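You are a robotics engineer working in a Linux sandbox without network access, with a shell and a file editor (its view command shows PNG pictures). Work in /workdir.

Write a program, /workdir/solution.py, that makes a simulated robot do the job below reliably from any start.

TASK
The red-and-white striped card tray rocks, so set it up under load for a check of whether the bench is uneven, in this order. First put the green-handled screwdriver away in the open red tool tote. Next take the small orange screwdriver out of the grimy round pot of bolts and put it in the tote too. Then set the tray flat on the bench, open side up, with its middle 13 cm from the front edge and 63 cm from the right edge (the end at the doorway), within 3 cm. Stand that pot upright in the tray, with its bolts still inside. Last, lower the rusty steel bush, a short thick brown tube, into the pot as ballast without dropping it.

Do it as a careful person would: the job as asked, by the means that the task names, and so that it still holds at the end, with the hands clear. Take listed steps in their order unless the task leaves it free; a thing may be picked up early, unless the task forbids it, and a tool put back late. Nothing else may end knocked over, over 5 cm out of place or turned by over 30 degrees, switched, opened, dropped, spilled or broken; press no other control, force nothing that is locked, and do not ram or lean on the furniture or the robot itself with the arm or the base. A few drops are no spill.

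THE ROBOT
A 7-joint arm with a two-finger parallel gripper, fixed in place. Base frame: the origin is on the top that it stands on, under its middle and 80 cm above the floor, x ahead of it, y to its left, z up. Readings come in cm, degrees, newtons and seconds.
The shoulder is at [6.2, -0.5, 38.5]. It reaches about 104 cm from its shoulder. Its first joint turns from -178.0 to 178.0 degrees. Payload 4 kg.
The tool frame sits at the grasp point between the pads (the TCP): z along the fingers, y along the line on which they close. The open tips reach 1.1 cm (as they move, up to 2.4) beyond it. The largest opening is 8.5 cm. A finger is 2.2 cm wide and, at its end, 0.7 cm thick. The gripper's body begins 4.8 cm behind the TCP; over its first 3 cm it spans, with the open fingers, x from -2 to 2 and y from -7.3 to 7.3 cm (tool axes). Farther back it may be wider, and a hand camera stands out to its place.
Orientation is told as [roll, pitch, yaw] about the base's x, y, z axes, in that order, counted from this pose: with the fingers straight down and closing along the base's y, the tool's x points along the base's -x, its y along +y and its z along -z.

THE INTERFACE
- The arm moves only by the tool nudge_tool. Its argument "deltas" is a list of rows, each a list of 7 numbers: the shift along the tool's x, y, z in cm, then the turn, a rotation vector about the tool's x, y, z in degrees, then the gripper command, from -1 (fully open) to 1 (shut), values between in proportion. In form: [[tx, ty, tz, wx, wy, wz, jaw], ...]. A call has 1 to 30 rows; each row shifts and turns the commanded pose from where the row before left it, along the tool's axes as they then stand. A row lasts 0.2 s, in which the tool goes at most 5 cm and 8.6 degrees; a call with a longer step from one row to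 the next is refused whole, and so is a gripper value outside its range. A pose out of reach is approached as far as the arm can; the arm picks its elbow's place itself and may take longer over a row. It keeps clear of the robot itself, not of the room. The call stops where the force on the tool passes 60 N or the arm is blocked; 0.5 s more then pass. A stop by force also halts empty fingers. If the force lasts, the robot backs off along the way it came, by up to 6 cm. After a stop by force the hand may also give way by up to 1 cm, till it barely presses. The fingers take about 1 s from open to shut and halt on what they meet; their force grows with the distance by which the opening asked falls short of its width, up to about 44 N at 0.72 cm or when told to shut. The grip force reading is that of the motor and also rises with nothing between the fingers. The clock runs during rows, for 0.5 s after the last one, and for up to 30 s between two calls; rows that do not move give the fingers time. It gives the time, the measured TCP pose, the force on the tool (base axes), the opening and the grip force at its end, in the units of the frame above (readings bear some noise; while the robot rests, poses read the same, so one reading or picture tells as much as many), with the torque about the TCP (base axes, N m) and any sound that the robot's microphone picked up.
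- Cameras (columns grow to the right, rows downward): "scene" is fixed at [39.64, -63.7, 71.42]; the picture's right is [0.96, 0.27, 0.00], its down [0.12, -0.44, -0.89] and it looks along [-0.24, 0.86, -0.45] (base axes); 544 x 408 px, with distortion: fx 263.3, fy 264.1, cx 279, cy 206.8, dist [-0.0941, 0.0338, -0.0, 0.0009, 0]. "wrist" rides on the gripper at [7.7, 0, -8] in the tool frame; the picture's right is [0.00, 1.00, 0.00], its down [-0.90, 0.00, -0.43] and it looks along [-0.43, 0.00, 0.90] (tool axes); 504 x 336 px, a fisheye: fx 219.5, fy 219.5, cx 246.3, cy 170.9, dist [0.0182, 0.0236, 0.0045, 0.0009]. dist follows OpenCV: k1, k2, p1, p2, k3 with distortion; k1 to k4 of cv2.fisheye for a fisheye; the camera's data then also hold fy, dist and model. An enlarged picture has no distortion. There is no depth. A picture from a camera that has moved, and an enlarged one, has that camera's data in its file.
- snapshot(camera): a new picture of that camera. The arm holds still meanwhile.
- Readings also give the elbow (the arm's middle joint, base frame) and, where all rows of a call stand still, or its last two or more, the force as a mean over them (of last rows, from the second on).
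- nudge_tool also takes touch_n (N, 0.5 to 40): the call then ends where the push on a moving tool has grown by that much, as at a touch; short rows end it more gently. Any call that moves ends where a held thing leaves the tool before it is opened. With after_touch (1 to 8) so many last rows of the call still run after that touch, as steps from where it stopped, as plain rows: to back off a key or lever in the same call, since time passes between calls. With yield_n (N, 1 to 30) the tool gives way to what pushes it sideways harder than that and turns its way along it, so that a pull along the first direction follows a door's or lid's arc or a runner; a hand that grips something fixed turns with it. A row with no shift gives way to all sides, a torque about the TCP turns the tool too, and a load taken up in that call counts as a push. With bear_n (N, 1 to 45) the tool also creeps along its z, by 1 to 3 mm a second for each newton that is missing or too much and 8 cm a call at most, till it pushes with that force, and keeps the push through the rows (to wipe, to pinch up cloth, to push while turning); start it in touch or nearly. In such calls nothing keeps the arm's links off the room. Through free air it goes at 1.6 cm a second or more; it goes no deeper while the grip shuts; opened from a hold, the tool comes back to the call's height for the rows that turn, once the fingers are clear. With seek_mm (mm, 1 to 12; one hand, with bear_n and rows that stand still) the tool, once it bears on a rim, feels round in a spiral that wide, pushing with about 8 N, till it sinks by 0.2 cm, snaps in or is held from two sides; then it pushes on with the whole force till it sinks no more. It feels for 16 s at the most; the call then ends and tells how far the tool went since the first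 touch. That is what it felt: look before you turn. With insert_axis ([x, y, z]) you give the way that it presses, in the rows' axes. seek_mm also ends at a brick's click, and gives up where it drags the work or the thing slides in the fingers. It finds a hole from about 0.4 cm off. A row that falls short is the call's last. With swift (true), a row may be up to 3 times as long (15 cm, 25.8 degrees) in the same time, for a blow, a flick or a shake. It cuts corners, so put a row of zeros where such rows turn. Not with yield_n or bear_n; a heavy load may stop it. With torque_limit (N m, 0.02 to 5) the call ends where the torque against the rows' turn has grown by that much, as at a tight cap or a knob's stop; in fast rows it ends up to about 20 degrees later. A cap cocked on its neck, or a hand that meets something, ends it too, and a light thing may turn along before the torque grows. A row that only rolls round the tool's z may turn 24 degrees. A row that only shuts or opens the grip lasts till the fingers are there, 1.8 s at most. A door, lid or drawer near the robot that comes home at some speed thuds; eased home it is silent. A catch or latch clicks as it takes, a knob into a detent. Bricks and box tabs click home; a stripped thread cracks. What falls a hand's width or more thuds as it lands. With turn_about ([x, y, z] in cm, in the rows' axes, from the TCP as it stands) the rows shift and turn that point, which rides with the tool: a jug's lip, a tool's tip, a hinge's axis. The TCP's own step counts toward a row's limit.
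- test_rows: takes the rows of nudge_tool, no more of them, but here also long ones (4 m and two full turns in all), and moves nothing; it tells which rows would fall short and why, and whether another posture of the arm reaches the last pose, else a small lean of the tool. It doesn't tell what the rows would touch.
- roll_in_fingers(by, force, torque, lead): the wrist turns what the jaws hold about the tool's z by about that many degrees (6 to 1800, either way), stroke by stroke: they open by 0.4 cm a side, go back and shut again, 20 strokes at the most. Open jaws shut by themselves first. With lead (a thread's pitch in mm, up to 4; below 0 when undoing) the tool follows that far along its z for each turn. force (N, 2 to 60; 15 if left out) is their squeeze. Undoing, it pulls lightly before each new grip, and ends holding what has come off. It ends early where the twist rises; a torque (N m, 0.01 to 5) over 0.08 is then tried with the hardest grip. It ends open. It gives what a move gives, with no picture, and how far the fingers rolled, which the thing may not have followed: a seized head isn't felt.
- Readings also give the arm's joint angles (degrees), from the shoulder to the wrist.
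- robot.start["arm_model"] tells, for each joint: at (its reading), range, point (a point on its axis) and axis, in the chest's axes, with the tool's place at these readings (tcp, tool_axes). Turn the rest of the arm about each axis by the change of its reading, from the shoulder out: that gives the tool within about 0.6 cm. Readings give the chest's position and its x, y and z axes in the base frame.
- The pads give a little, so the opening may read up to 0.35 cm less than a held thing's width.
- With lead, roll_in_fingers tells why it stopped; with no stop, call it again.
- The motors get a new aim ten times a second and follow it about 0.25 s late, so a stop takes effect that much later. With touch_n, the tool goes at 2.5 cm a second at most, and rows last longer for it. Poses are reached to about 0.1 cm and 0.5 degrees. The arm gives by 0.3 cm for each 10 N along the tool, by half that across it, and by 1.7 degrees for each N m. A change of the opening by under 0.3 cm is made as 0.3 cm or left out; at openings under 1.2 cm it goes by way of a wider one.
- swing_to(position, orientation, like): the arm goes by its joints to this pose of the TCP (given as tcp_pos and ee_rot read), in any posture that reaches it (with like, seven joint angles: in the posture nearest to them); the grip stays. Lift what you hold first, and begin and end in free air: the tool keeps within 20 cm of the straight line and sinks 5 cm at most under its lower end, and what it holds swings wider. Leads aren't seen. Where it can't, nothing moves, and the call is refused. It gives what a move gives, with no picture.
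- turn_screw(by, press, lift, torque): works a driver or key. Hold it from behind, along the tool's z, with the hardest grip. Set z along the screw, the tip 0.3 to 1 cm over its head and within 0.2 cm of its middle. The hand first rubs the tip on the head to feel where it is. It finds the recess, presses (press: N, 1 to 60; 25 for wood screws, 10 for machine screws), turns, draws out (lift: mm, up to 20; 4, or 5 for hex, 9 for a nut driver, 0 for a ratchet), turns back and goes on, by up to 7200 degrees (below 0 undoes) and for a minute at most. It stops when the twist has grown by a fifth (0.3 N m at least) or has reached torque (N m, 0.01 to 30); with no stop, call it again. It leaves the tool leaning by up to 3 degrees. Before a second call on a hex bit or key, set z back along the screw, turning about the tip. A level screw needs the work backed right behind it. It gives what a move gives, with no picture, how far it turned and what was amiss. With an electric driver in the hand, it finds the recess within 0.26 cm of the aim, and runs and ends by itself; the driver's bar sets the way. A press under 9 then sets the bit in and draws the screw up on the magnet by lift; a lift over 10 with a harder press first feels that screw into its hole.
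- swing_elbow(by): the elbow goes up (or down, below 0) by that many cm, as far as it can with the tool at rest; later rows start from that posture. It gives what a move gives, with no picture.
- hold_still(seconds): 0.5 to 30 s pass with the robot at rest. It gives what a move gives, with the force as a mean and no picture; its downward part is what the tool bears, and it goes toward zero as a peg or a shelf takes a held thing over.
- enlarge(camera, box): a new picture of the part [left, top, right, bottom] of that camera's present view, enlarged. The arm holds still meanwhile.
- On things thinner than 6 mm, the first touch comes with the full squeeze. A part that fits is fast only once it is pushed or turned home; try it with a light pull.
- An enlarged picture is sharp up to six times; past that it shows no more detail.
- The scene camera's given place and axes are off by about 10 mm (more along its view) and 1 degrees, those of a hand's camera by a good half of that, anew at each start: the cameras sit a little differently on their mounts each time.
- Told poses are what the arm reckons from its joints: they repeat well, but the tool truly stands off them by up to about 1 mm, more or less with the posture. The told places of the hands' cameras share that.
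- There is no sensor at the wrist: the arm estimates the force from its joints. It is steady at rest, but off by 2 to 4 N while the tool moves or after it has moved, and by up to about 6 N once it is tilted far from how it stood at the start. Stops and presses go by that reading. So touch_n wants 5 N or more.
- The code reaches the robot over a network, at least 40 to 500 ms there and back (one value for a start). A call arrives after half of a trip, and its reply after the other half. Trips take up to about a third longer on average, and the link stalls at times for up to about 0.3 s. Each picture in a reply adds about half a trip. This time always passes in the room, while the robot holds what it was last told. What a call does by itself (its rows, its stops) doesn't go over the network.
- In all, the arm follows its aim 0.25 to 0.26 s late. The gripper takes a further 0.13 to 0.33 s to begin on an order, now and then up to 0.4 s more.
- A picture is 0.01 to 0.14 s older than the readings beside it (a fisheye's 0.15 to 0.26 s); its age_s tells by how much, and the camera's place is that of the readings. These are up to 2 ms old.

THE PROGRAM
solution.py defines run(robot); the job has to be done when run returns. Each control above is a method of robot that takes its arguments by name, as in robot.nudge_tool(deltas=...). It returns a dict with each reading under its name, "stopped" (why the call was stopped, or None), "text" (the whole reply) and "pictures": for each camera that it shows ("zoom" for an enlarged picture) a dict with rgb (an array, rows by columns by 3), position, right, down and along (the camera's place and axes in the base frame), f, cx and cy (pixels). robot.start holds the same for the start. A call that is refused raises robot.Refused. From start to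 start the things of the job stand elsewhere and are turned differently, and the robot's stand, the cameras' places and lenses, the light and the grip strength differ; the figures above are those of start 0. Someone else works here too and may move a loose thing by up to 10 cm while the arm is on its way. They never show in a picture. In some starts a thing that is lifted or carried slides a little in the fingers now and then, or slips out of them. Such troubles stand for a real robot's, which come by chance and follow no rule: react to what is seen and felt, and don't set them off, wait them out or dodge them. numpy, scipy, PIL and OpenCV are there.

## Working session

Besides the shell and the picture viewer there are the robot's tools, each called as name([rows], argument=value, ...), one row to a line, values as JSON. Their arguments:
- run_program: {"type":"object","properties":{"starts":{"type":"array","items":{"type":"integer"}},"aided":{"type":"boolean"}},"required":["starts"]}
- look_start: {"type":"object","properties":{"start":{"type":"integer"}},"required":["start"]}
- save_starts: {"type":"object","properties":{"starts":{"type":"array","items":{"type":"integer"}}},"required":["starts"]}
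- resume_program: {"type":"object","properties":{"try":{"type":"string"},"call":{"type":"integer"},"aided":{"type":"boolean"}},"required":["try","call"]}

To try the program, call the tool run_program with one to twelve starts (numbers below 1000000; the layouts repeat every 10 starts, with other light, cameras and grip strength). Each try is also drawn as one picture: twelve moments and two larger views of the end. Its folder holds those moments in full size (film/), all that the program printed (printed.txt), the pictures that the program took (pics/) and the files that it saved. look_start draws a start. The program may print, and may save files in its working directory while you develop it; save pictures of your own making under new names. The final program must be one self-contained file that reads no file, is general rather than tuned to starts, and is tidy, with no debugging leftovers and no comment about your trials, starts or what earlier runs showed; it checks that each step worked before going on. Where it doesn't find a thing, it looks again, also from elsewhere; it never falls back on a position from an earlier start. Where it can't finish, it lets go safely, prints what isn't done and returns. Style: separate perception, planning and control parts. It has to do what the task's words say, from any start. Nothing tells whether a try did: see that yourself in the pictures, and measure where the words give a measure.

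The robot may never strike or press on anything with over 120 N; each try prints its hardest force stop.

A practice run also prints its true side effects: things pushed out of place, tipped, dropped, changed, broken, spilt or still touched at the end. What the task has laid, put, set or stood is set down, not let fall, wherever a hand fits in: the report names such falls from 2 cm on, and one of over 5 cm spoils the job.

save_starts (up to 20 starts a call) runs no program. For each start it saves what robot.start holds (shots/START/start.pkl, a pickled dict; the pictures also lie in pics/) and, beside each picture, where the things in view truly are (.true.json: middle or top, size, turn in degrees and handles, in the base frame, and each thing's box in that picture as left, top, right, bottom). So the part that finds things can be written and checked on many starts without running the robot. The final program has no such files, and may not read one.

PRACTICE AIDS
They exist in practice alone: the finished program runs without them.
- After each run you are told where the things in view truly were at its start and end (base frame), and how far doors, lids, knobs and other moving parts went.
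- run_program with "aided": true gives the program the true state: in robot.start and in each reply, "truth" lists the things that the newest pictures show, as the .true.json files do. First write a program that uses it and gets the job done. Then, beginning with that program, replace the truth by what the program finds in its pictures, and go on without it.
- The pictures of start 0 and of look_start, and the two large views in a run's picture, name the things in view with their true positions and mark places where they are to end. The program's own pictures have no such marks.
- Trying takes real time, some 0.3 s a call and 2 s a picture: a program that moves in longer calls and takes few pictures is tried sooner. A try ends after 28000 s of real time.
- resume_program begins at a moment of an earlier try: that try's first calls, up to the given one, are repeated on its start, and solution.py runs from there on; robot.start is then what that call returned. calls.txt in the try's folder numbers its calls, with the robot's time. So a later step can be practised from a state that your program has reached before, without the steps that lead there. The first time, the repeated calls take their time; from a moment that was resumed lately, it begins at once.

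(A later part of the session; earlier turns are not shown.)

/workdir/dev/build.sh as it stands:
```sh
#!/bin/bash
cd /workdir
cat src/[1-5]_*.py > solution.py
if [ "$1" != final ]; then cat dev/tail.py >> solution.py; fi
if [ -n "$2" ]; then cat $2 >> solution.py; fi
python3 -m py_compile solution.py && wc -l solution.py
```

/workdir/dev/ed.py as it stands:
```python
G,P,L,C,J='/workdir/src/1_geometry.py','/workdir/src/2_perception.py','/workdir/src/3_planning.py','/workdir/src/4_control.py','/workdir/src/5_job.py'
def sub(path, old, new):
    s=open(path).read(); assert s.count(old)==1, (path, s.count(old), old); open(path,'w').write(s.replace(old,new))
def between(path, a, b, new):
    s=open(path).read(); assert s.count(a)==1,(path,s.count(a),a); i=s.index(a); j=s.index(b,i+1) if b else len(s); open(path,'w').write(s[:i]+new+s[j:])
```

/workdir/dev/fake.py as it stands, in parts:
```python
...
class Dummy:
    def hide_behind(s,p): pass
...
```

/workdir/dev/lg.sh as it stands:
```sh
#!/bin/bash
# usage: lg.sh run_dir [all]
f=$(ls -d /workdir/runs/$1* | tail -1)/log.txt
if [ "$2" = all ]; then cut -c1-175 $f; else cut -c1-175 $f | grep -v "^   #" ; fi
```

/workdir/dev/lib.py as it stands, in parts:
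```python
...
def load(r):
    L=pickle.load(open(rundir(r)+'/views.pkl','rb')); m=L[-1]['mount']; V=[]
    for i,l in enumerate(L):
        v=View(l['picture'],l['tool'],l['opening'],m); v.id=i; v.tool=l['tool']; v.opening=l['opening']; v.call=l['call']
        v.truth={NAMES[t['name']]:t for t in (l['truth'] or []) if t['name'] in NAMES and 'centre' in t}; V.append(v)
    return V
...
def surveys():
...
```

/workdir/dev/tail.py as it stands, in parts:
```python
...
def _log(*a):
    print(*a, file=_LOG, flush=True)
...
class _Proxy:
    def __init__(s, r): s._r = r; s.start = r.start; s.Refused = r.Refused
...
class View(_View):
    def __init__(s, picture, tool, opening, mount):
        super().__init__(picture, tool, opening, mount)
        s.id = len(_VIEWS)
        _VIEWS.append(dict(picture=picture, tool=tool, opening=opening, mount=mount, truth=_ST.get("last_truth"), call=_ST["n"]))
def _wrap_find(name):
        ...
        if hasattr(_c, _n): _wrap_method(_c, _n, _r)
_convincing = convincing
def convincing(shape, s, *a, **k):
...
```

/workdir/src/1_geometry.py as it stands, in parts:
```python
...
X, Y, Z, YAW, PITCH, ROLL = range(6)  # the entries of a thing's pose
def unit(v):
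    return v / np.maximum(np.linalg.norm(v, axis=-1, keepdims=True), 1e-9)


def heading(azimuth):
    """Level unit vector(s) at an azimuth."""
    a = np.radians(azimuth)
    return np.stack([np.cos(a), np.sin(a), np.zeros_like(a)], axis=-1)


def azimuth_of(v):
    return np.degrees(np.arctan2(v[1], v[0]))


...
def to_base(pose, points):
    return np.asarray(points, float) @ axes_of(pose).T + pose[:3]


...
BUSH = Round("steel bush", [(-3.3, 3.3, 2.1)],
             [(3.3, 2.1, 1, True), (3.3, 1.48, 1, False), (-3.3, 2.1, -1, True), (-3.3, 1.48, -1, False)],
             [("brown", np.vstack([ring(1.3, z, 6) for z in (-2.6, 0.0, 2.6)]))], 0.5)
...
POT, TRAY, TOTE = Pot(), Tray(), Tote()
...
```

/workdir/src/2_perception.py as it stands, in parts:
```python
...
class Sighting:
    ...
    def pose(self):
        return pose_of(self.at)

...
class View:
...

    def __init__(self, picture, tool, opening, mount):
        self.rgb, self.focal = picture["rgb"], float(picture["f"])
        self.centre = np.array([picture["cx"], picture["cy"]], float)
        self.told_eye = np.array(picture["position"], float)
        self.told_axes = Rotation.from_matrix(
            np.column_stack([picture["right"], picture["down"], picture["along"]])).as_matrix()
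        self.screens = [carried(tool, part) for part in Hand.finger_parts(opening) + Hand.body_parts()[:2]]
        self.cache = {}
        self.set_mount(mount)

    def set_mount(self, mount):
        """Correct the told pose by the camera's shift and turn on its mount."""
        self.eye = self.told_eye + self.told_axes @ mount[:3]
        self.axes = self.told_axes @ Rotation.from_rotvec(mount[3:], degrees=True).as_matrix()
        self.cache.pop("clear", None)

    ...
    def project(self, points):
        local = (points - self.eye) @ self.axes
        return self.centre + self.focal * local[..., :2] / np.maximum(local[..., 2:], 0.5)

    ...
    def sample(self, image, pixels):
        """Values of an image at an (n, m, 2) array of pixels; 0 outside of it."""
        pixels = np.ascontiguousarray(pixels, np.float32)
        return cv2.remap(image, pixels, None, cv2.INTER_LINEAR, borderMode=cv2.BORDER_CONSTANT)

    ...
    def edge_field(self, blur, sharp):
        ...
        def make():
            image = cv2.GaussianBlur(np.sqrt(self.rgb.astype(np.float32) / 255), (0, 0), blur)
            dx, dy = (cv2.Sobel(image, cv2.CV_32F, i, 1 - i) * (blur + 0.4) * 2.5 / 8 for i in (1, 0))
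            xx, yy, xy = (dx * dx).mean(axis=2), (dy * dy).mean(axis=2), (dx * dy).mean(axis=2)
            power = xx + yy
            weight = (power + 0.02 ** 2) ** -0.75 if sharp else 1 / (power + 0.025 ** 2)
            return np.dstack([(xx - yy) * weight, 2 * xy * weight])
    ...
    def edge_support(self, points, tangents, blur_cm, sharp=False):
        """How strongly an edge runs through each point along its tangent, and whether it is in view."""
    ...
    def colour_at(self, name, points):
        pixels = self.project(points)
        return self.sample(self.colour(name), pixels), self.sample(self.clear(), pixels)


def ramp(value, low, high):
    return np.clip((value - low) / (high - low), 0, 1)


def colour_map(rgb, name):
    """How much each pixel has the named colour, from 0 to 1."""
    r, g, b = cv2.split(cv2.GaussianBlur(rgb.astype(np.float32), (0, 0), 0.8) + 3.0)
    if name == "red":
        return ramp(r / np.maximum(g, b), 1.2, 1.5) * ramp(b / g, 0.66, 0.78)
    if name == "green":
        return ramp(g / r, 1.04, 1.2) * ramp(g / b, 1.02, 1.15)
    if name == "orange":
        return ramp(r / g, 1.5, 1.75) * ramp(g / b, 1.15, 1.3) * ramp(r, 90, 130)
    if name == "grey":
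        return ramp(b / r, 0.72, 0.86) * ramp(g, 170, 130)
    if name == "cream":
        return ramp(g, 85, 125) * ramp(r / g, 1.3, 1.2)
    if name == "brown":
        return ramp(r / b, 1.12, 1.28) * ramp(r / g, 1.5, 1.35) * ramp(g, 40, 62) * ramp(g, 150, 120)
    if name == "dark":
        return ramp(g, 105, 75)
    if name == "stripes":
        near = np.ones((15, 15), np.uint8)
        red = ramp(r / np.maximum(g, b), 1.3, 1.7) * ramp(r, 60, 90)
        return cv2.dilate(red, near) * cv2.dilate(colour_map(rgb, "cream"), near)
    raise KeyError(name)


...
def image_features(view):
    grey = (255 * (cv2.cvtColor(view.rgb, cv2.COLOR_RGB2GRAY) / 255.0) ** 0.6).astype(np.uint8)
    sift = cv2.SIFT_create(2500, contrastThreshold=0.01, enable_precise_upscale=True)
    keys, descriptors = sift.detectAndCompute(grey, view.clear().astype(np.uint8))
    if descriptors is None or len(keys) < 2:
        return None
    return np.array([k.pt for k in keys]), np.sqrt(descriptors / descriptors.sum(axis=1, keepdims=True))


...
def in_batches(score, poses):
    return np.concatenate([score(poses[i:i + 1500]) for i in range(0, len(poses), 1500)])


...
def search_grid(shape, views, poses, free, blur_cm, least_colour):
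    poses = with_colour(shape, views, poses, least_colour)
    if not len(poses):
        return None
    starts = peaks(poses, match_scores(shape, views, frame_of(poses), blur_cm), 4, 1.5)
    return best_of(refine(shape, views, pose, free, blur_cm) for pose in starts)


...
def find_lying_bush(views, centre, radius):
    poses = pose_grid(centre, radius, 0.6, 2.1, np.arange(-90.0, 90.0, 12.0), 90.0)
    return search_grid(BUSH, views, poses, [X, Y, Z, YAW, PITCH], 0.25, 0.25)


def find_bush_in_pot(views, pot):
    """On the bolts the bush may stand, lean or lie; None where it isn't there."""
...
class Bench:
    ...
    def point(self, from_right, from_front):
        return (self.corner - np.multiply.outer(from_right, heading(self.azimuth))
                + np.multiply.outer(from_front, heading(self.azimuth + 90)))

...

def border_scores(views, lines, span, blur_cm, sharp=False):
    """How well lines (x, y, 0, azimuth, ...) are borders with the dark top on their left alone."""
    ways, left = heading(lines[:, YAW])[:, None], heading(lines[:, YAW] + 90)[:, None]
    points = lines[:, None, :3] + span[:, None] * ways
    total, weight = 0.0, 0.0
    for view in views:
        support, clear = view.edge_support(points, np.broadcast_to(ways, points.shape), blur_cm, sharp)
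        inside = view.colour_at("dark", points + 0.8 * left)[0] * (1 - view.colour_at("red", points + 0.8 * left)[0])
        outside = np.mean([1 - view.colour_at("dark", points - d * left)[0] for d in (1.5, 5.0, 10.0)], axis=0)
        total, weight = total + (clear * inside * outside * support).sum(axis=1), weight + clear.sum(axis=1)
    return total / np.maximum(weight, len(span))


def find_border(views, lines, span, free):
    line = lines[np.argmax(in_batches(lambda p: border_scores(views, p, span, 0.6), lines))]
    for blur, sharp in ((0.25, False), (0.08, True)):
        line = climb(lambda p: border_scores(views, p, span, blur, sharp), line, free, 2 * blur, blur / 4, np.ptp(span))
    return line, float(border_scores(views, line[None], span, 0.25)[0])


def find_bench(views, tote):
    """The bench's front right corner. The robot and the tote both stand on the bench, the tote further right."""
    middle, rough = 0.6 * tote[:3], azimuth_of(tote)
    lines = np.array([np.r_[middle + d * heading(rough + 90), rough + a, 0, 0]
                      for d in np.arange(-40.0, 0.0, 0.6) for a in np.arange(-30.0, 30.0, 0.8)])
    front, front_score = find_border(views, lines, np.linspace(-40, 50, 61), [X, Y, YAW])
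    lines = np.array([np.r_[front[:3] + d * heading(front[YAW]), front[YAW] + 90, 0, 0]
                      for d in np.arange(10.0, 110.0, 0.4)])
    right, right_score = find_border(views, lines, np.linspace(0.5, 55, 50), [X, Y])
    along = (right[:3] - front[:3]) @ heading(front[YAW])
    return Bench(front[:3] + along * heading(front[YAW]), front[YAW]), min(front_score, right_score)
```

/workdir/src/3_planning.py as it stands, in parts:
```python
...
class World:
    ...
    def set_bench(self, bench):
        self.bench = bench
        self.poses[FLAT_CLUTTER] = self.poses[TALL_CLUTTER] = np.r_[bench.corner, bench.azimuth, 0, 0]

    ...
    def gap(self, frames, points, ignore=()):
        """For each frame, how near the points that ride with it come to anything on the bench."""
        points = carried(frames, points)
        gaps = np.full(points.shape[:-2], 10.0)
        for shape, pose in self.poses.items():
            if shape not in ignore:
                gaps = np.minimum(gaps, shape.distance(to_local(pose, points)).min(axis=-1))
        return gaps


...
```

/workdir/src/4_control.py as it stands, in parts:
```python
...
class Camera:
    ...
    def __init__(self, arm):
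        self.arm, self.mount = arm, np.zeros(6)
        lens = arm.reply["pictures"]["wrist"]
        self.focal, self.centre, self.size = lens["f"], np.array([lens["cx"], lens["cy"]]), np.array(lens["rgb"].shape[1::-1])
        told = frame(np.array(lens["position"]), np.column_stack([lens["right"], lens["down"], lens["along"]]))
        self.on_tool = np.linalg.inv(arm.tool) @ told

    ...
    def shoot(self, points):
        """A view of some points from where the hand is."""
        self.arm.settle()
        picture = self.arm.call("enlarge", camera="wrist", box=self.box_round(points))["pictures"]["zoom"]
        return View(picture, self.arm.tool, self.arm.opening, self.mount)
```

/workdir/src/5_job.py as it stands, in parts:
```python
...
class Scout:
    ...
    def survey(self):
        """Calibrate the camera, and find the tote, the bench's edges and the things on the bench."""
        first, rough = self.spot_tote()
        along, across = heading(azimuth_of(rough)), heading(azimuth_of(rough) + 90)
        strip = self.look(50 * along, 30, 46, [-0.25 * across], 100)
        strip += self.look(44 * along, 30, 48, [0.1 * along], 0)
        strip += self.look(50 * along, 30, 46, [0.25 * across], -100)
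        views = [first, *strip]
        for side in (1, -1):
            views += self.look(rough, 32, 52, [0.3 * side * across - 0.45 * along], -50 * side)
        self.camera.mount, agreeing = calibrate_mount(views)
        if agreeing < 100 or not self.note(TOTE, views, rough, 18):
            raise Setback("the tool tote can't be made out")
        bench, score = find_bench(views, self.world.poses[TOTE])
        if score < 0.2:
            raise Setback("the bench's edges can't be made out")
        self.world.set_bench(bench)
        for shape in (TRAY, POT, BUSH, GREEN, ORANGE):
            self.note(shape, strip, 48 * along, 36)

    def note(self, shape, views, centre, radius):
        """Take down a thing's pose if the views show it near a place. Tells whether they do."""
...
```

View /workdir/view/a.png

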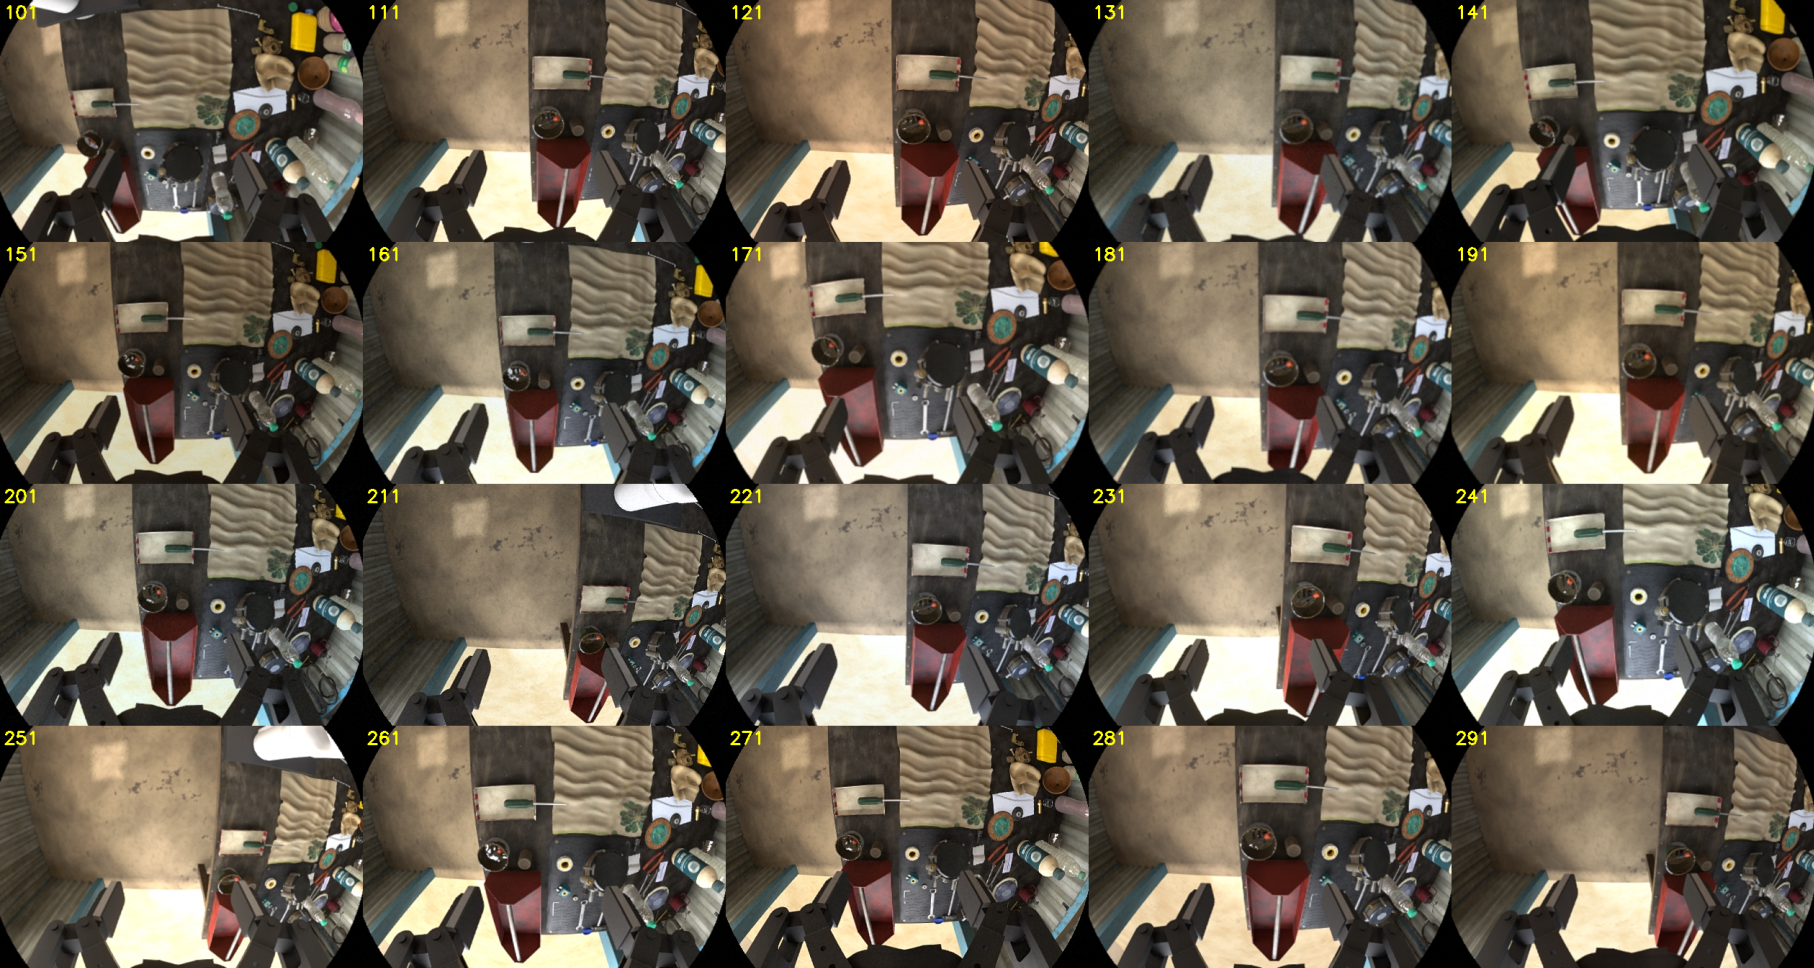

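```bash
cd /workdir; cat > dev/b6.py <<'E'
exec(open('/workdir/dev/lib.py').read().split("if __name__")[0])
R=[]
for n in list(range(101,300,10))+[1,11,3,6,9,13,16,19]:
    st=pickle.load(open(f'shots/{n}/start.pkl','rb')); p=st['pictures']['wrist']; rgb=p['rgb']
    def col(pts):
        l=(pts.reshape(-1,3)-p['position'])@np.column_stack([p['right'],p['down'],p['along']]); th=np.arctan2(np.hypot(l[:,0],l[:,1]),l[:,2])
        px=np.round(np.array([p['cx'],p['cy']])+p['f']*(th*(1+0.018*th**2))[:,None]*unit(l[:,:2])).astype(int); ok=(px>=0).all(1)&(px[:,0]<504)&(px[:,1]<230)
        return np.median(rgb[px[ok,1],px[ok,0]],0)
    g=lambda a,b,c,d,z=0: np.stack(np.meshgrid(np.linspace(a,b,25),np.linspace(c,d,25),[z]),-1)
    b=col(g(25,65,-10,10)); c=col(g(20,50,18,40)); R.append([b[1],b[0]/b[1],b[2]/b[1],c[1],c[0]/c[1],c[2]/c[1]]); print(n,np.array(R[-1]))
R=np.array(R); print(R.min(0),R.max(0),R.mean(0),R.std(0),sep='\n')
E
python3 dev/b6.py
```

```text
101 [ 55.     1.11   0.85 121.     1.14   0.8 ]
111 [ 53.     1.13   0.85 119.     1.14   0.81]
121 [ 53.     1.21   0.83 118.     1.21   0.78]
131 [ 56.     1.07   0.89 131.     1.07   0.84]
141 [ 55.     1.07   0.84 124.     1.11   0.79]
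151 [43.    1.12  0.79 92.    1.17  0.76]
161 [ 54.     1.06   0.89 118.     1.08   0.83]
171 [ 61.     1.11   0.85 135.     1.13   0.8 ]
181 [ 59.     1.07   0.88 136.     1.1    0.83]
191 [ 57.     1.14   0.81 127.     1.15   0.76]
201 [ 56.     1.05   0.91 125.     1.06   0.85]
211 [ 54.     1.07   0.91 121.     1.1    0.83]
221 [ 60.     1.05   0.95 141.     1.04   0.89]
231 [ 60.     1.08   0.87 135.     1.1    0.83]
241 [ 70.     1.01   0.9  162.     1.03   0.86]
251 [ 71.     1.11   0.85 155.     1.13   0.79]
261 [ 63.     1.1    0.87 139.     1.12   0.81]
271 [ 54.     1.15   0.85 123.     1.15   0.79]
281 [ 54.     1.13   0.87 129.     1.12   0.82]
291 [ 50.     1.1    0.86 116.     1.14   0.82]
1 [ 59.     1.14   0.83 136.     1.12   0.78]
11 [ 62.     1.1    0.85 147.     1.09   0.81]
3 [ 59.     1.12   0.85 132.     1.14   0.78]
6 [ 58.     1.16   0.86 128.     1.15   0.81]
9 [ 60.     1.12   0.88 138.     1.12   0.81]
13 [ 55.     1.09   0.87 120.     1.11   0.82]
16 [40.    1.1   0.85 93.    1.12  0.83]
19 [ 57.     1.11   0.86 126.     1.15   0.76]
[40.    1.01  0.79 92.    1.03  0.76]
[ 71.     1.21   0.95 162.     1.21   0.89]
[ 56.71   1.1    0.86 128.11   1.12   0.81]
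[ 6.26  0.04  0.03 14.7   0.04  0.03]
```

```bash
cd /workdir; cat > /tmp/e.py <<'E'
exec(open('/workdir/dev/ed.py').read())
sub(P,'''    def __init__(self, picture, tool, opening, mount):
        self.rgb, self.focal = picture["rgb"], float(picture["f"])
''','''    def __init__(self, picture, tool, opening, mount, gains):
        self.raw, self.focal = picture["rgb"], float(picture["f"])
''')
sub(P,'''        self.cache = {}
        self.set_mount(mount)
''','''        self.set_gains(gains)
        self.set_mount(mount)

    def set_gains(self, gains):
        """Correct the picture's brightness and colour cast."""
        self.rgb, self.cache = np.minimum(self.raw * gains, 255).astype(np.float32), {}
''')
sub(P,'np.sqrt(self.rgb.astype(np.float32) / 255)','np.sqrt(self.rgb / 255)')
sub(P,'cv2.GaussianBlur(rgb.astype(np.float32), (0, 0), 0.8) + 3.0)','cv2.GaussianBlur(rgb, (0, 0), 0.8) + 3.0)')
sub(P,'''    raise KeyError(name)
''','''    return g
''')
sub(P,'''    """How much each pixel has the named colour, from 0 to 1."""''','''    """How much each pixel has the named colour, from 0 to 1; for "light", how bright it is."""''')
between(P,'def border_scores(','def find_border','''def border_scores(views, lines, span, blur_cm, sharp=False):
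    """How well lines (x, y, 0, azimuth, ...) are borders with the dark top on their left and the floor on their right."""
    ways, left = heading(lines[:, YAW])[:, None], heading(lines[:, YAW] + 90)[:, None]
    points = lines[:, None, :3] + span[:, None] * ways
    total, weight = 0.0, 0.0
    for view in views:
        support, clear = view.edge_support(points, np.broadcast_to(ways, points.shape), blur_cm, sharp)
        top, top_clear = view.colour_at("light", points + 0.8 * left)
        floor, floor_clear = np.moveaxis([view.colour_at("light", points - d * left) for d in (1.5, 5.0, 10.0)], 1, 0)
        contrast = (ramp(floor / (top + 1.0), 1.2, 1.7) * floor_clear).sum(axis=0) / np.maximum(floor_clear.sum(axis=0), 1)
        total, weight = total + (clear * top_clear * contrast * support).sum(axis=1), weight + clear.sum(axis=1)
    return total / np.maximum(weight, len(span))


''')
between(P,'def find_bench(',None,'''def find_bench(views, tote):
    """The bench's front right corner. The robot and the tote both stand on the bench, the tote further right."""
    for view in views:
        view.hide_behind(to_base(tote, np.vstack([TOTE.edges[0], TOTE.edges[0] * (1, 1, 0)])))
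    middle, rough = 0.6 * tote[:3], azimuth_of(tote)
    lines = np.array([np.r_[middle + d * heading(rough + 90), rough + a, 0, 0]
                      for d in np.arange(-40.0, 0.0, 0.6) for a in np.arange(-30.0, 30.0, 0.8)])
    front, front_score = find_border(views, lines, np.linspace(-40, 50, 61), [X, Y, YAW])
    lines = np.array([np.r_[front[:3] + d * heading(front[YAW]), front[YAW] + 90, 0, 0]
                      for d in np.arange(20.0, 110.0, 0.4)])
    right, right_score = find_border(views, lines, np.linspace(0.5, 55, 50), [X, Y])
    along = (right[:3] - front[:3]) @ heading(front[YAW])
    return Bench(front[:3] + along * heading(front[YAW]), front[YAW]), min(front_score, right_score)


def colour_balance(views, bench):
    """The gains that give the bench's top, in views from above, the colour that the colour maps count on."""
    points = bench.point(*np.meshgrid(np.linspace(45, 85, 41), np.linspace(2, 22, 21)))
    colours = [view.sample(view.raw, view.project(points))[view.sample(view.clear(), view.project(points)) > 0.9]
               for view in views]
    colours = np.vstack(colours)
    low, high = np.percentile(colours.sum(axis=1), (20, 60))  # the things on the bench are lighter
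    return (53.0, 47.5, 40.0) / colours[(low <= colours.sum(axis=1)) & (colours.sum(axis=1) <= high)].mean(axis=0)


''')
sub(C,'self.arm, self.mount = arm, np.zeros(6)','self.arm, self.mount, self.gains = arm, np.zeros(6), np.ones(3)')
sub(C,'self.arm.opening, self.mount)','self.arm.opening, self.mount, self.gains)')
sub(J,'''        self.world.set_bench(bench)
''','''        self.world.set_bench(bench)
        self.camera.gains = colour_balance(strip, bench)
        for view in strip:
            view.set_gains(self.camera.gains)
''')
sub(J,'if score < 0.2:','if score < 0.3:')
sub(P,'cv2.cvtColor(view.rgb, cv2.COLOR_RGB2GRAY)','cv2.cvtColor(view.raw, cv2.COLOR_RGB2GRAY)')
T='/workdir/dev/tail.py'
sub(T,'''    def __init__(s, picture, tool, opening, mount):
        super().__init__(picture, tool, opening, mount)''','''    def __init__(s, picture, tool, opening, mount, gains):
        super().__init__(picture, tool, opening, mount, gains)''')
sub(T,'mount=mount, truth','mount=mount, gains=gains, truth')
sub(T,'_convincing = convincing','''_fb, _cb = find_bench, colour_balance
def find_bench(*a):
    r = _fb(*a); _log(" bench", r); return r
def colour_balance(*a):
    r = _cb(*a); _log(" gains", r); return r
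_convincing = convincing''')
sub('/workdir/dev/lib.py',"l['opening'],m)","l['opening'],m,L[-1].get('gains',np.ones(3)))")
E
python3 /tmp/e.py; cat > dev/b4.py <<'E'
exec(open('/workdir/dev/lib.py').read().split("if __name__")[0])
for d,vs,tote,corner,yaw in surveys():
    t=time.time(); b,s=find_bench(vs,tote); t=time.time()-t
    ds=np.arange(-35,50,0.4); r=border_scores(vs,np.array([np.r_[corner+x*heading(yaw),yaw+90,0,0] for x in ds]),np.linspace(0.5,55,50),0.6)
    o=np.argmax(r*(np.abs(ds)>3))
    mid=(0.6*tote[:3]@heading(yaw))*heading(yaw)-12*heading(yaw+90)
    L=np.array([np.r_[mid+x*heading(yaw+90),yaw+a,0,0] for x in np.arange(-28,12,.6) for a in np.arange(-30,30,.8)]); f=in_batches(lambda p:border_scores(vs,p,np.linspace(-40,50,61),0.6),L)
    far=(np.linalg.norm(L[:,:3]-mid,axis=1)>3)|(np.abs(L[:,3]-yaw)>6)
    print(d[5:],b.corner-corner,f'{b.azimuth-yaw:.2f} s{s:.2f} right {r.max():.2f} 2nd {r[o]:.2f} at {ds[o]:.0f} front {f.max():.2f} 2nd {f[far].max():.2f} {t:.1f}s',colour_balance(vs[1:4],b))
E
python3 dev/b4.py
```

```text
007_start1 [-0.02  0.08  0.  ] -0.03 s0.75 right 0.86 2nd 0.28 at -4 front 0.73 2nd 0.25 1.1s [1.08 1.09 1.16]
008_start1 [-0.    0.15  0.  ] 0.02 s0.74 right 0.87 2nd 0.27 at -4 front 0.72 2nd 0.26 1.0s [1.13 1.14 1.21]
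009_start0 [-0.19 -0.16  0.  ] -0.06 s0.68 right 0.85 2nd 0.15 at -4 front 0.63 2nd 0.27 1.0s [0.96 0.93 0.96]
009_start2 [-0.09  0.03  0.  ] 0.03 s0.71 right 0.85 2nd 0.23 at -4 front 0.67 2nd 0.28 1.0s [1.13 1.14 1.19]
009_start3 [0.11 0.07 0.  ] -0.04 s0.73 right 0.90 2nd 0.27 at -4 front 0.69 2nd 0.28 1.0s [0.93 0.93 0.97]
009_start4 [-0.26 -0.24  0.  ] 0.03 s0.85 right 0.90 2nd 0.24 at -5 front 0.85 2nd 0.32 1.0s [1.01 1.05 1.05]
010_start10 [0.12 0.09 0.  ] -0.01 s0.69 right 0.86 2nd 0.24 at -4 front 0.62 2nd 0.28 0.9s [0.98 0.97 0.95]
010_start17 [-0.03 -0.04  0.  ] -0.00 s0.60 right 0.88 2nd 0.23 at -4 front 0.62 2nd 0.27 1.0s [1.11 1.06 1.04]
010_start18 [0.05 0.01 0.  ] 0.04 s0.75 right 0.86 2nd 0.19 at -4 front 0.78 2nd 0.25 0.9s [1.17 1.15 1.16]
010_start22 [-0.1   0.13  0.  ] 0.08 s0.71 right 0.88 2nd 0.27 at -4 front 0.66 2nd 0.30 0.9s [1.22 1.24 1.24]
011_start11 [0.   0.19 0.  ] 0.03 s0.79 right 0.88 2nd 0.24 at -4 front 0.74 2nd 0.24 0.9s [0.89 0.87 0.88]
011_start11 [0.03 0.17 0.  ] 0.00 s0.79 right 0.82 2nd 0.21 at -4 front 0.79 2nd 0.28 0.9s [0.88 0.86 0.87]
011_start13 [-0.12  0.06  0.  ] -0.01 s0.71 right 0.90 2nd 0.28 at -4 front 0.70 2nd 0.27 0.9s [1.06 1.03 1.03]
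011_start6 [-0.1   0.13  0.  ] 0.04 s0.72 right 0.85 2nd 0.22 at -4 front 0.67 2nd 0.23 1.0s [0.89 0.92 0.92]
011_start7 [-0.27 -0.11  0.  ] 0.11 s0.73 right 0.90 2nd 0.21 at -5 front 0.69 2nd 0.29 1.0s [0.82 0.83 0.82]
011_start7 [-0.28 -0.18  0.  ] 0.08 s0.74 right 0.87 2nd 0.19 at -4 front 0.72 2nd 0.29 0.9s [0.84 0.85 0.84]
011_start8 [-0.06 -0.07  0.  ] -0.02 s0.79 right 0.84 2nd 0.24 at -4 front 0.79 2nd 0.28 0.9s [1.08 1.11 1.15]
011_start9 [-0.13  0.12  0.  ] 0.03 s0.69 right 0.92 2nd 0.19 at -4 front 0.65 2nd 0.30 1.0s [0.91 0.9  0.89]
```

```bash
cd /workdir; sed -i 's/if score < 0.3:/if score < 0.42:/' src/5_job.py; cat > dev/brief.sh <<'E'
#!/bin/bash
# notable lines of runs
for r in "$@"; do for d in /workdir/runs/$r*; do echo "=== $(basename $d) $(tail -1 $d/log.txt)"
python3 - $d/log.txt <<'P'
import sys,re
for l in open(sys.argv[1]):
    l=l.rstrip(); show=False
    if 'SETBACK' in l or 'REFUSED' in l or 'TEXT' in l or 'Traceback' in l or l.startswith(('SEARCH','SLIDE','PARK (pot')): show=True
    m=re.match(r' glance \(.*\) -> ([\d.]+)',l)
    if m and float(m.group(1))>0.4: show=True
    m=re.match(r' lower .* -> (-?[\d.]+)',l)
    if m and float(m.group(1))>0.4: show=True
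    m=re.match(r' find_(again|in_hand) .* e([-\d.]+) c([\d.]+)',l)
    if m and (float(m.group(2))<0.55 or float(m.group(3))<0.45): show=True
    m=re.match(r' +truth (.*): (\[.*\]) -> (\[.*\])',l)
    if m and (max(abs(a-b) for a,b in zip(eval(m.group(2)),eval(m.group(3))))>0.7 or 'bush' in l): show=True
    m=re.match(r' +#\d+ .* q (\[.*\])',l)
    if m:
        q=eval(m.group(1)); fl=abs(q[3])>110
        if fl!=globals().get('was',False): show=True
        was=fl
    if show: print(l[:170])
P
done; done
E
chmod +x dev/brief.sh; dev/brief.sh 011_start6 011_start8 011_start9 011_start13; dev/lg.sh 011_start13 | grep -B12 -A14 SETBACK | cut -c1-170
```

```text
=== 011_start6 real 669 cpu 45
 find_again orange screwdriver v[14] [ 57.65  -3.28   4.71 -50.83 122.94   0.  ] e0.51 c0.60 s1.00 ERR [-0.08  0.03  0.19] tyaw 15.0 ttilt 58/123 0.1s
 lower (F([48.27  1.19  4.34] z[0. 0. 1.])) -> 0.77 0.0s
      truth rusty steel bush: [48.4, 1.2, 5.0] -> [48.9, 0.9, 4.9] yaw 120.0 tilt 14
=== 011_start8 real 744 cpu 41
 find_again green screwdriver v[8] [30.55  3.9   2.15 90.36 85.16  0.  ] e0.51 c1.00 s1.00 ERR [0.02 0.43 0.11] tyaw 90.0 ttilt 4/85 0.2s
 find_again orange screwdriver v[14] [ 52.79  -3.42   4.64 -51.13 122.41   0.  ] e0.54 c0.65 s1.00 ERR [ 0.07 -0.12  0.15] tyaw 15.0 ttilt 58/122 0.1s
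 find_in_hand steel bush v[23] [48.55  3.55  4.6  -0.   -0.05 -0.21] e0.83 c0.44 s0.73 ERR [ 0.05 -0.15  0.  ] tyaw 3.0 ttilt 0/0 0.2s
 lower (F([43.91  1.21  4.22] z[0. 0. 1.])) -> 0.86 0.0s
      truth rusty steel bush: [44.1, 1.4, 5.0] -> [44.7, 1.2, 4.9] yaw 34.0 tilt 11
=== 011_start9 real 595 cpu 36
 find_again green screwdriver v[8] [40.71  0.76  2.16 90.08 85.46  0.  ] e0.52 c0.99 s1.00 ERR [0.1  0.3  0.09] tyaw 90.0 ttilt 4/85 0.2s
 lower (F([48.65  0.39  4.22] z[0. 0. 1.])) -> 0.88 0.0s
      truth rusty steel bush: [48.7, 0.4, 5.1] -> [49.0, 0.3, 4.6] yaw -48.0 tilt 17
=== 011_start13 real 813 cpu 52
 find_again green screwdriver v[9] [29.86  0.71  2.25 90.21 85.75  0.  ] e0.54 c1.00 s1.00 ERR [-0.06  0.35  0.15] tyaw 90.0 ttilt 4/86 0.1s
 find_again orange screwdriver v[15] [ 57.7   -3.29   4.69 -51.06 122.64   0.  ] e0.51 c0.69 s1.00 ERR [-0.02  0.01  0.19] tyaw 15.0 ttilt 58/123 0.1s
      truth rusty steel bush: [43.6, -3.7, 3.3] -> [47.4, 0.3, 3.3] yaw 142.0 tilt 0
 find_again steel bush v[25] [43.99 -2.2   3.35  0.    0.    0.  ] e0.21 c0.54 s0.96 ERR [-3.41 -2.5   0.05] tyaw 142.0 ttilt 0/0 0.1s
!! SETBACK in glance: the steel bush isn't where it was
 find_in_hand steel bush v[35] [47.37  0.3   4.56  0.   -0.05 -0.1 ] e0.77 c0.41 s0.71 ERR [-0.03 -0.    0.06] tyaw 142.0 ttilt 0/0 0.2s
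 lower (F([48.7   0.57  4.23] z[0. 0. 1.])) -> 0.85 0.0s
      truth rusty steel bush: [48.8, 0.6, 5.1] -> [49.2, 0.2, 4.5] yaw 144.0 tilt 18
 find_lying_bush steel bush v[21, 22] [41.98 -3.8   0.23  2.47 46.28  0.  ] e0.65 c0.98 s0.56 ERR [-1.62 -0.1  -3.07] tyaw 136.0 ttilt 0/46 0.9s
 find_bush_in_pot steel bush v[21, 22] None 1.9s
LOCATE (steel bush)
 find_standing_bush steel bush v[23, 24] [43.57 -3.72  3.35  0.    0.    0.  ] e0.95 c1.00 s1.00 ERR [-0.03 -0.02  0.05] tyaw 136.0 ttilt 0/0 0.5s
SET_TRAY ()
 tray_goal ([46.9   1.06  0.  ]) -> ([46.9   1.06  0.   90.    0.    0.  ], (steel bush)) 0.1s
PARK (steel bush, [46.9   1.06  0.   90.    0.    0.  ])
 parking_spots (steel bush) -> ([57.9   7.66  0.  ], [60.9   6.66  0.  ], [18.9  -3.34  0.  ], [18.9  -6.34  0.  ], [18.9  -0.34  0.  ]) 0.0s
 transfer (steel bush) -> (Grasp([43.57 -3.72  6.09] z[ 0.  0. -1.] x[0. 1. 0.] c0.0), F([57.9   7.66  3.3 ] z[0. 0. 1.])) 0.2s
TAKE_HOLD (steel bush, Grasp([43.57 -3.72  6.09] z[ 0.  0. -1.] x[0. 1. 0.] c0.0))
      truth rusty steel bush: [43.6, -3.7, 3.3] -> [47.4, 0.3, 3.3] yaw 142.0 tilt 0
 find_again steel bush v[25] [43.99 -2.2   3.35  0.    0.    0.  ] e0.21 c0.54 s0.96 ERR [-3.41 -2.5   0.05] tyaw 142.0 ttilt 0/0 0.1s
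!! SETBACK in glance: the steel bush isn't where it was
RECOVER ()
LOCATE (card tray)
 find_tray card tray v[26, 27] [29.95 -4.24  0.   90.04  0.    0.  ] e0.82 c0.70 s1.00 ERR [ 0.05 -0.04 -0.05] tyaw 90.0 ttilt 0/0 0.8s
 find_pot pot of bolts v[26, 27] None 0.0s
LOCATE (pot of bolts)
 find_pot pot of bolts v[28, 29] [58.99 -5.    0.12  0.    0.    0.  ] e0.89 c1.00 s1.00 ERR [-0.01 -0.    0.12] tyaw 0.0 ttilt 0/0 0.7s
 find_standing_bush steel bush v[28, 29] [44.22 -5.17  3.19  0.    0.    0.  ] e0.17 c0.56 s0.61 ERR [-3.18 -5.47 -0.11] tyaw 142.0 ttilt 0/0 0.1s
 find_lying_bush steel bush v[28, 29] [ 43.67  -5.11   2.06 -83.63  87.73   0.  ] e0.19 c0.88 s0.92 ERR [-3.73 -5.41 -1.24] tyaw 142.0 ttilt 0/88 0.8s
 find_bush_in_pot steel bush v[28, 29] None 1.9s
LOCATE (steel bush)
 find_standing_bush steel bush v[30, 31] [47.33  0.28  3.29  0.    0.    0.  ] e0.95 c0.97 s1.00 ERR [-0.07 -0.02 -0.01] tyaw 142.0 ttilt 0/0 0.4s
 find_standing_bush steel bush v[32, 33] [47.37  0.28  3.32  0.    0.    0.  ] e0.94 c0.96 s1.00 ERR [-0.03 -0.02  0.02] tyaw 142.0 ttilt 0/0 0.4s
SET_TRAY ()
 tray_goal ([46.9   1.06  0.  ]) -> ([46.9   1.06  0.   90.    0.    0.  ], (steel bush)) 0.1s
```

```bash
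cd /workdir; cat > /tmp/e.py <<'E'
exec(open('/workdir/dev/ed.py').read())
sub(P,'''    return search_grid(BUSH, views, poses, [X, Y, Z, YAW, PITCH], 0.25, 0.25)


def find_bush_in_pot''','''    sighting = search_grid(BUSH, views, poses, [X, Y, Z, YAW], 0.25, 0.25)
    return sighting if sighting is not None and abs(sighting.pose[Z] - 2.5) < 0.9 else None


def find_bush_in_pot''')
E
python3 /tmp/e.py; dev/build.sh
```

```text
1928 solution.py
```

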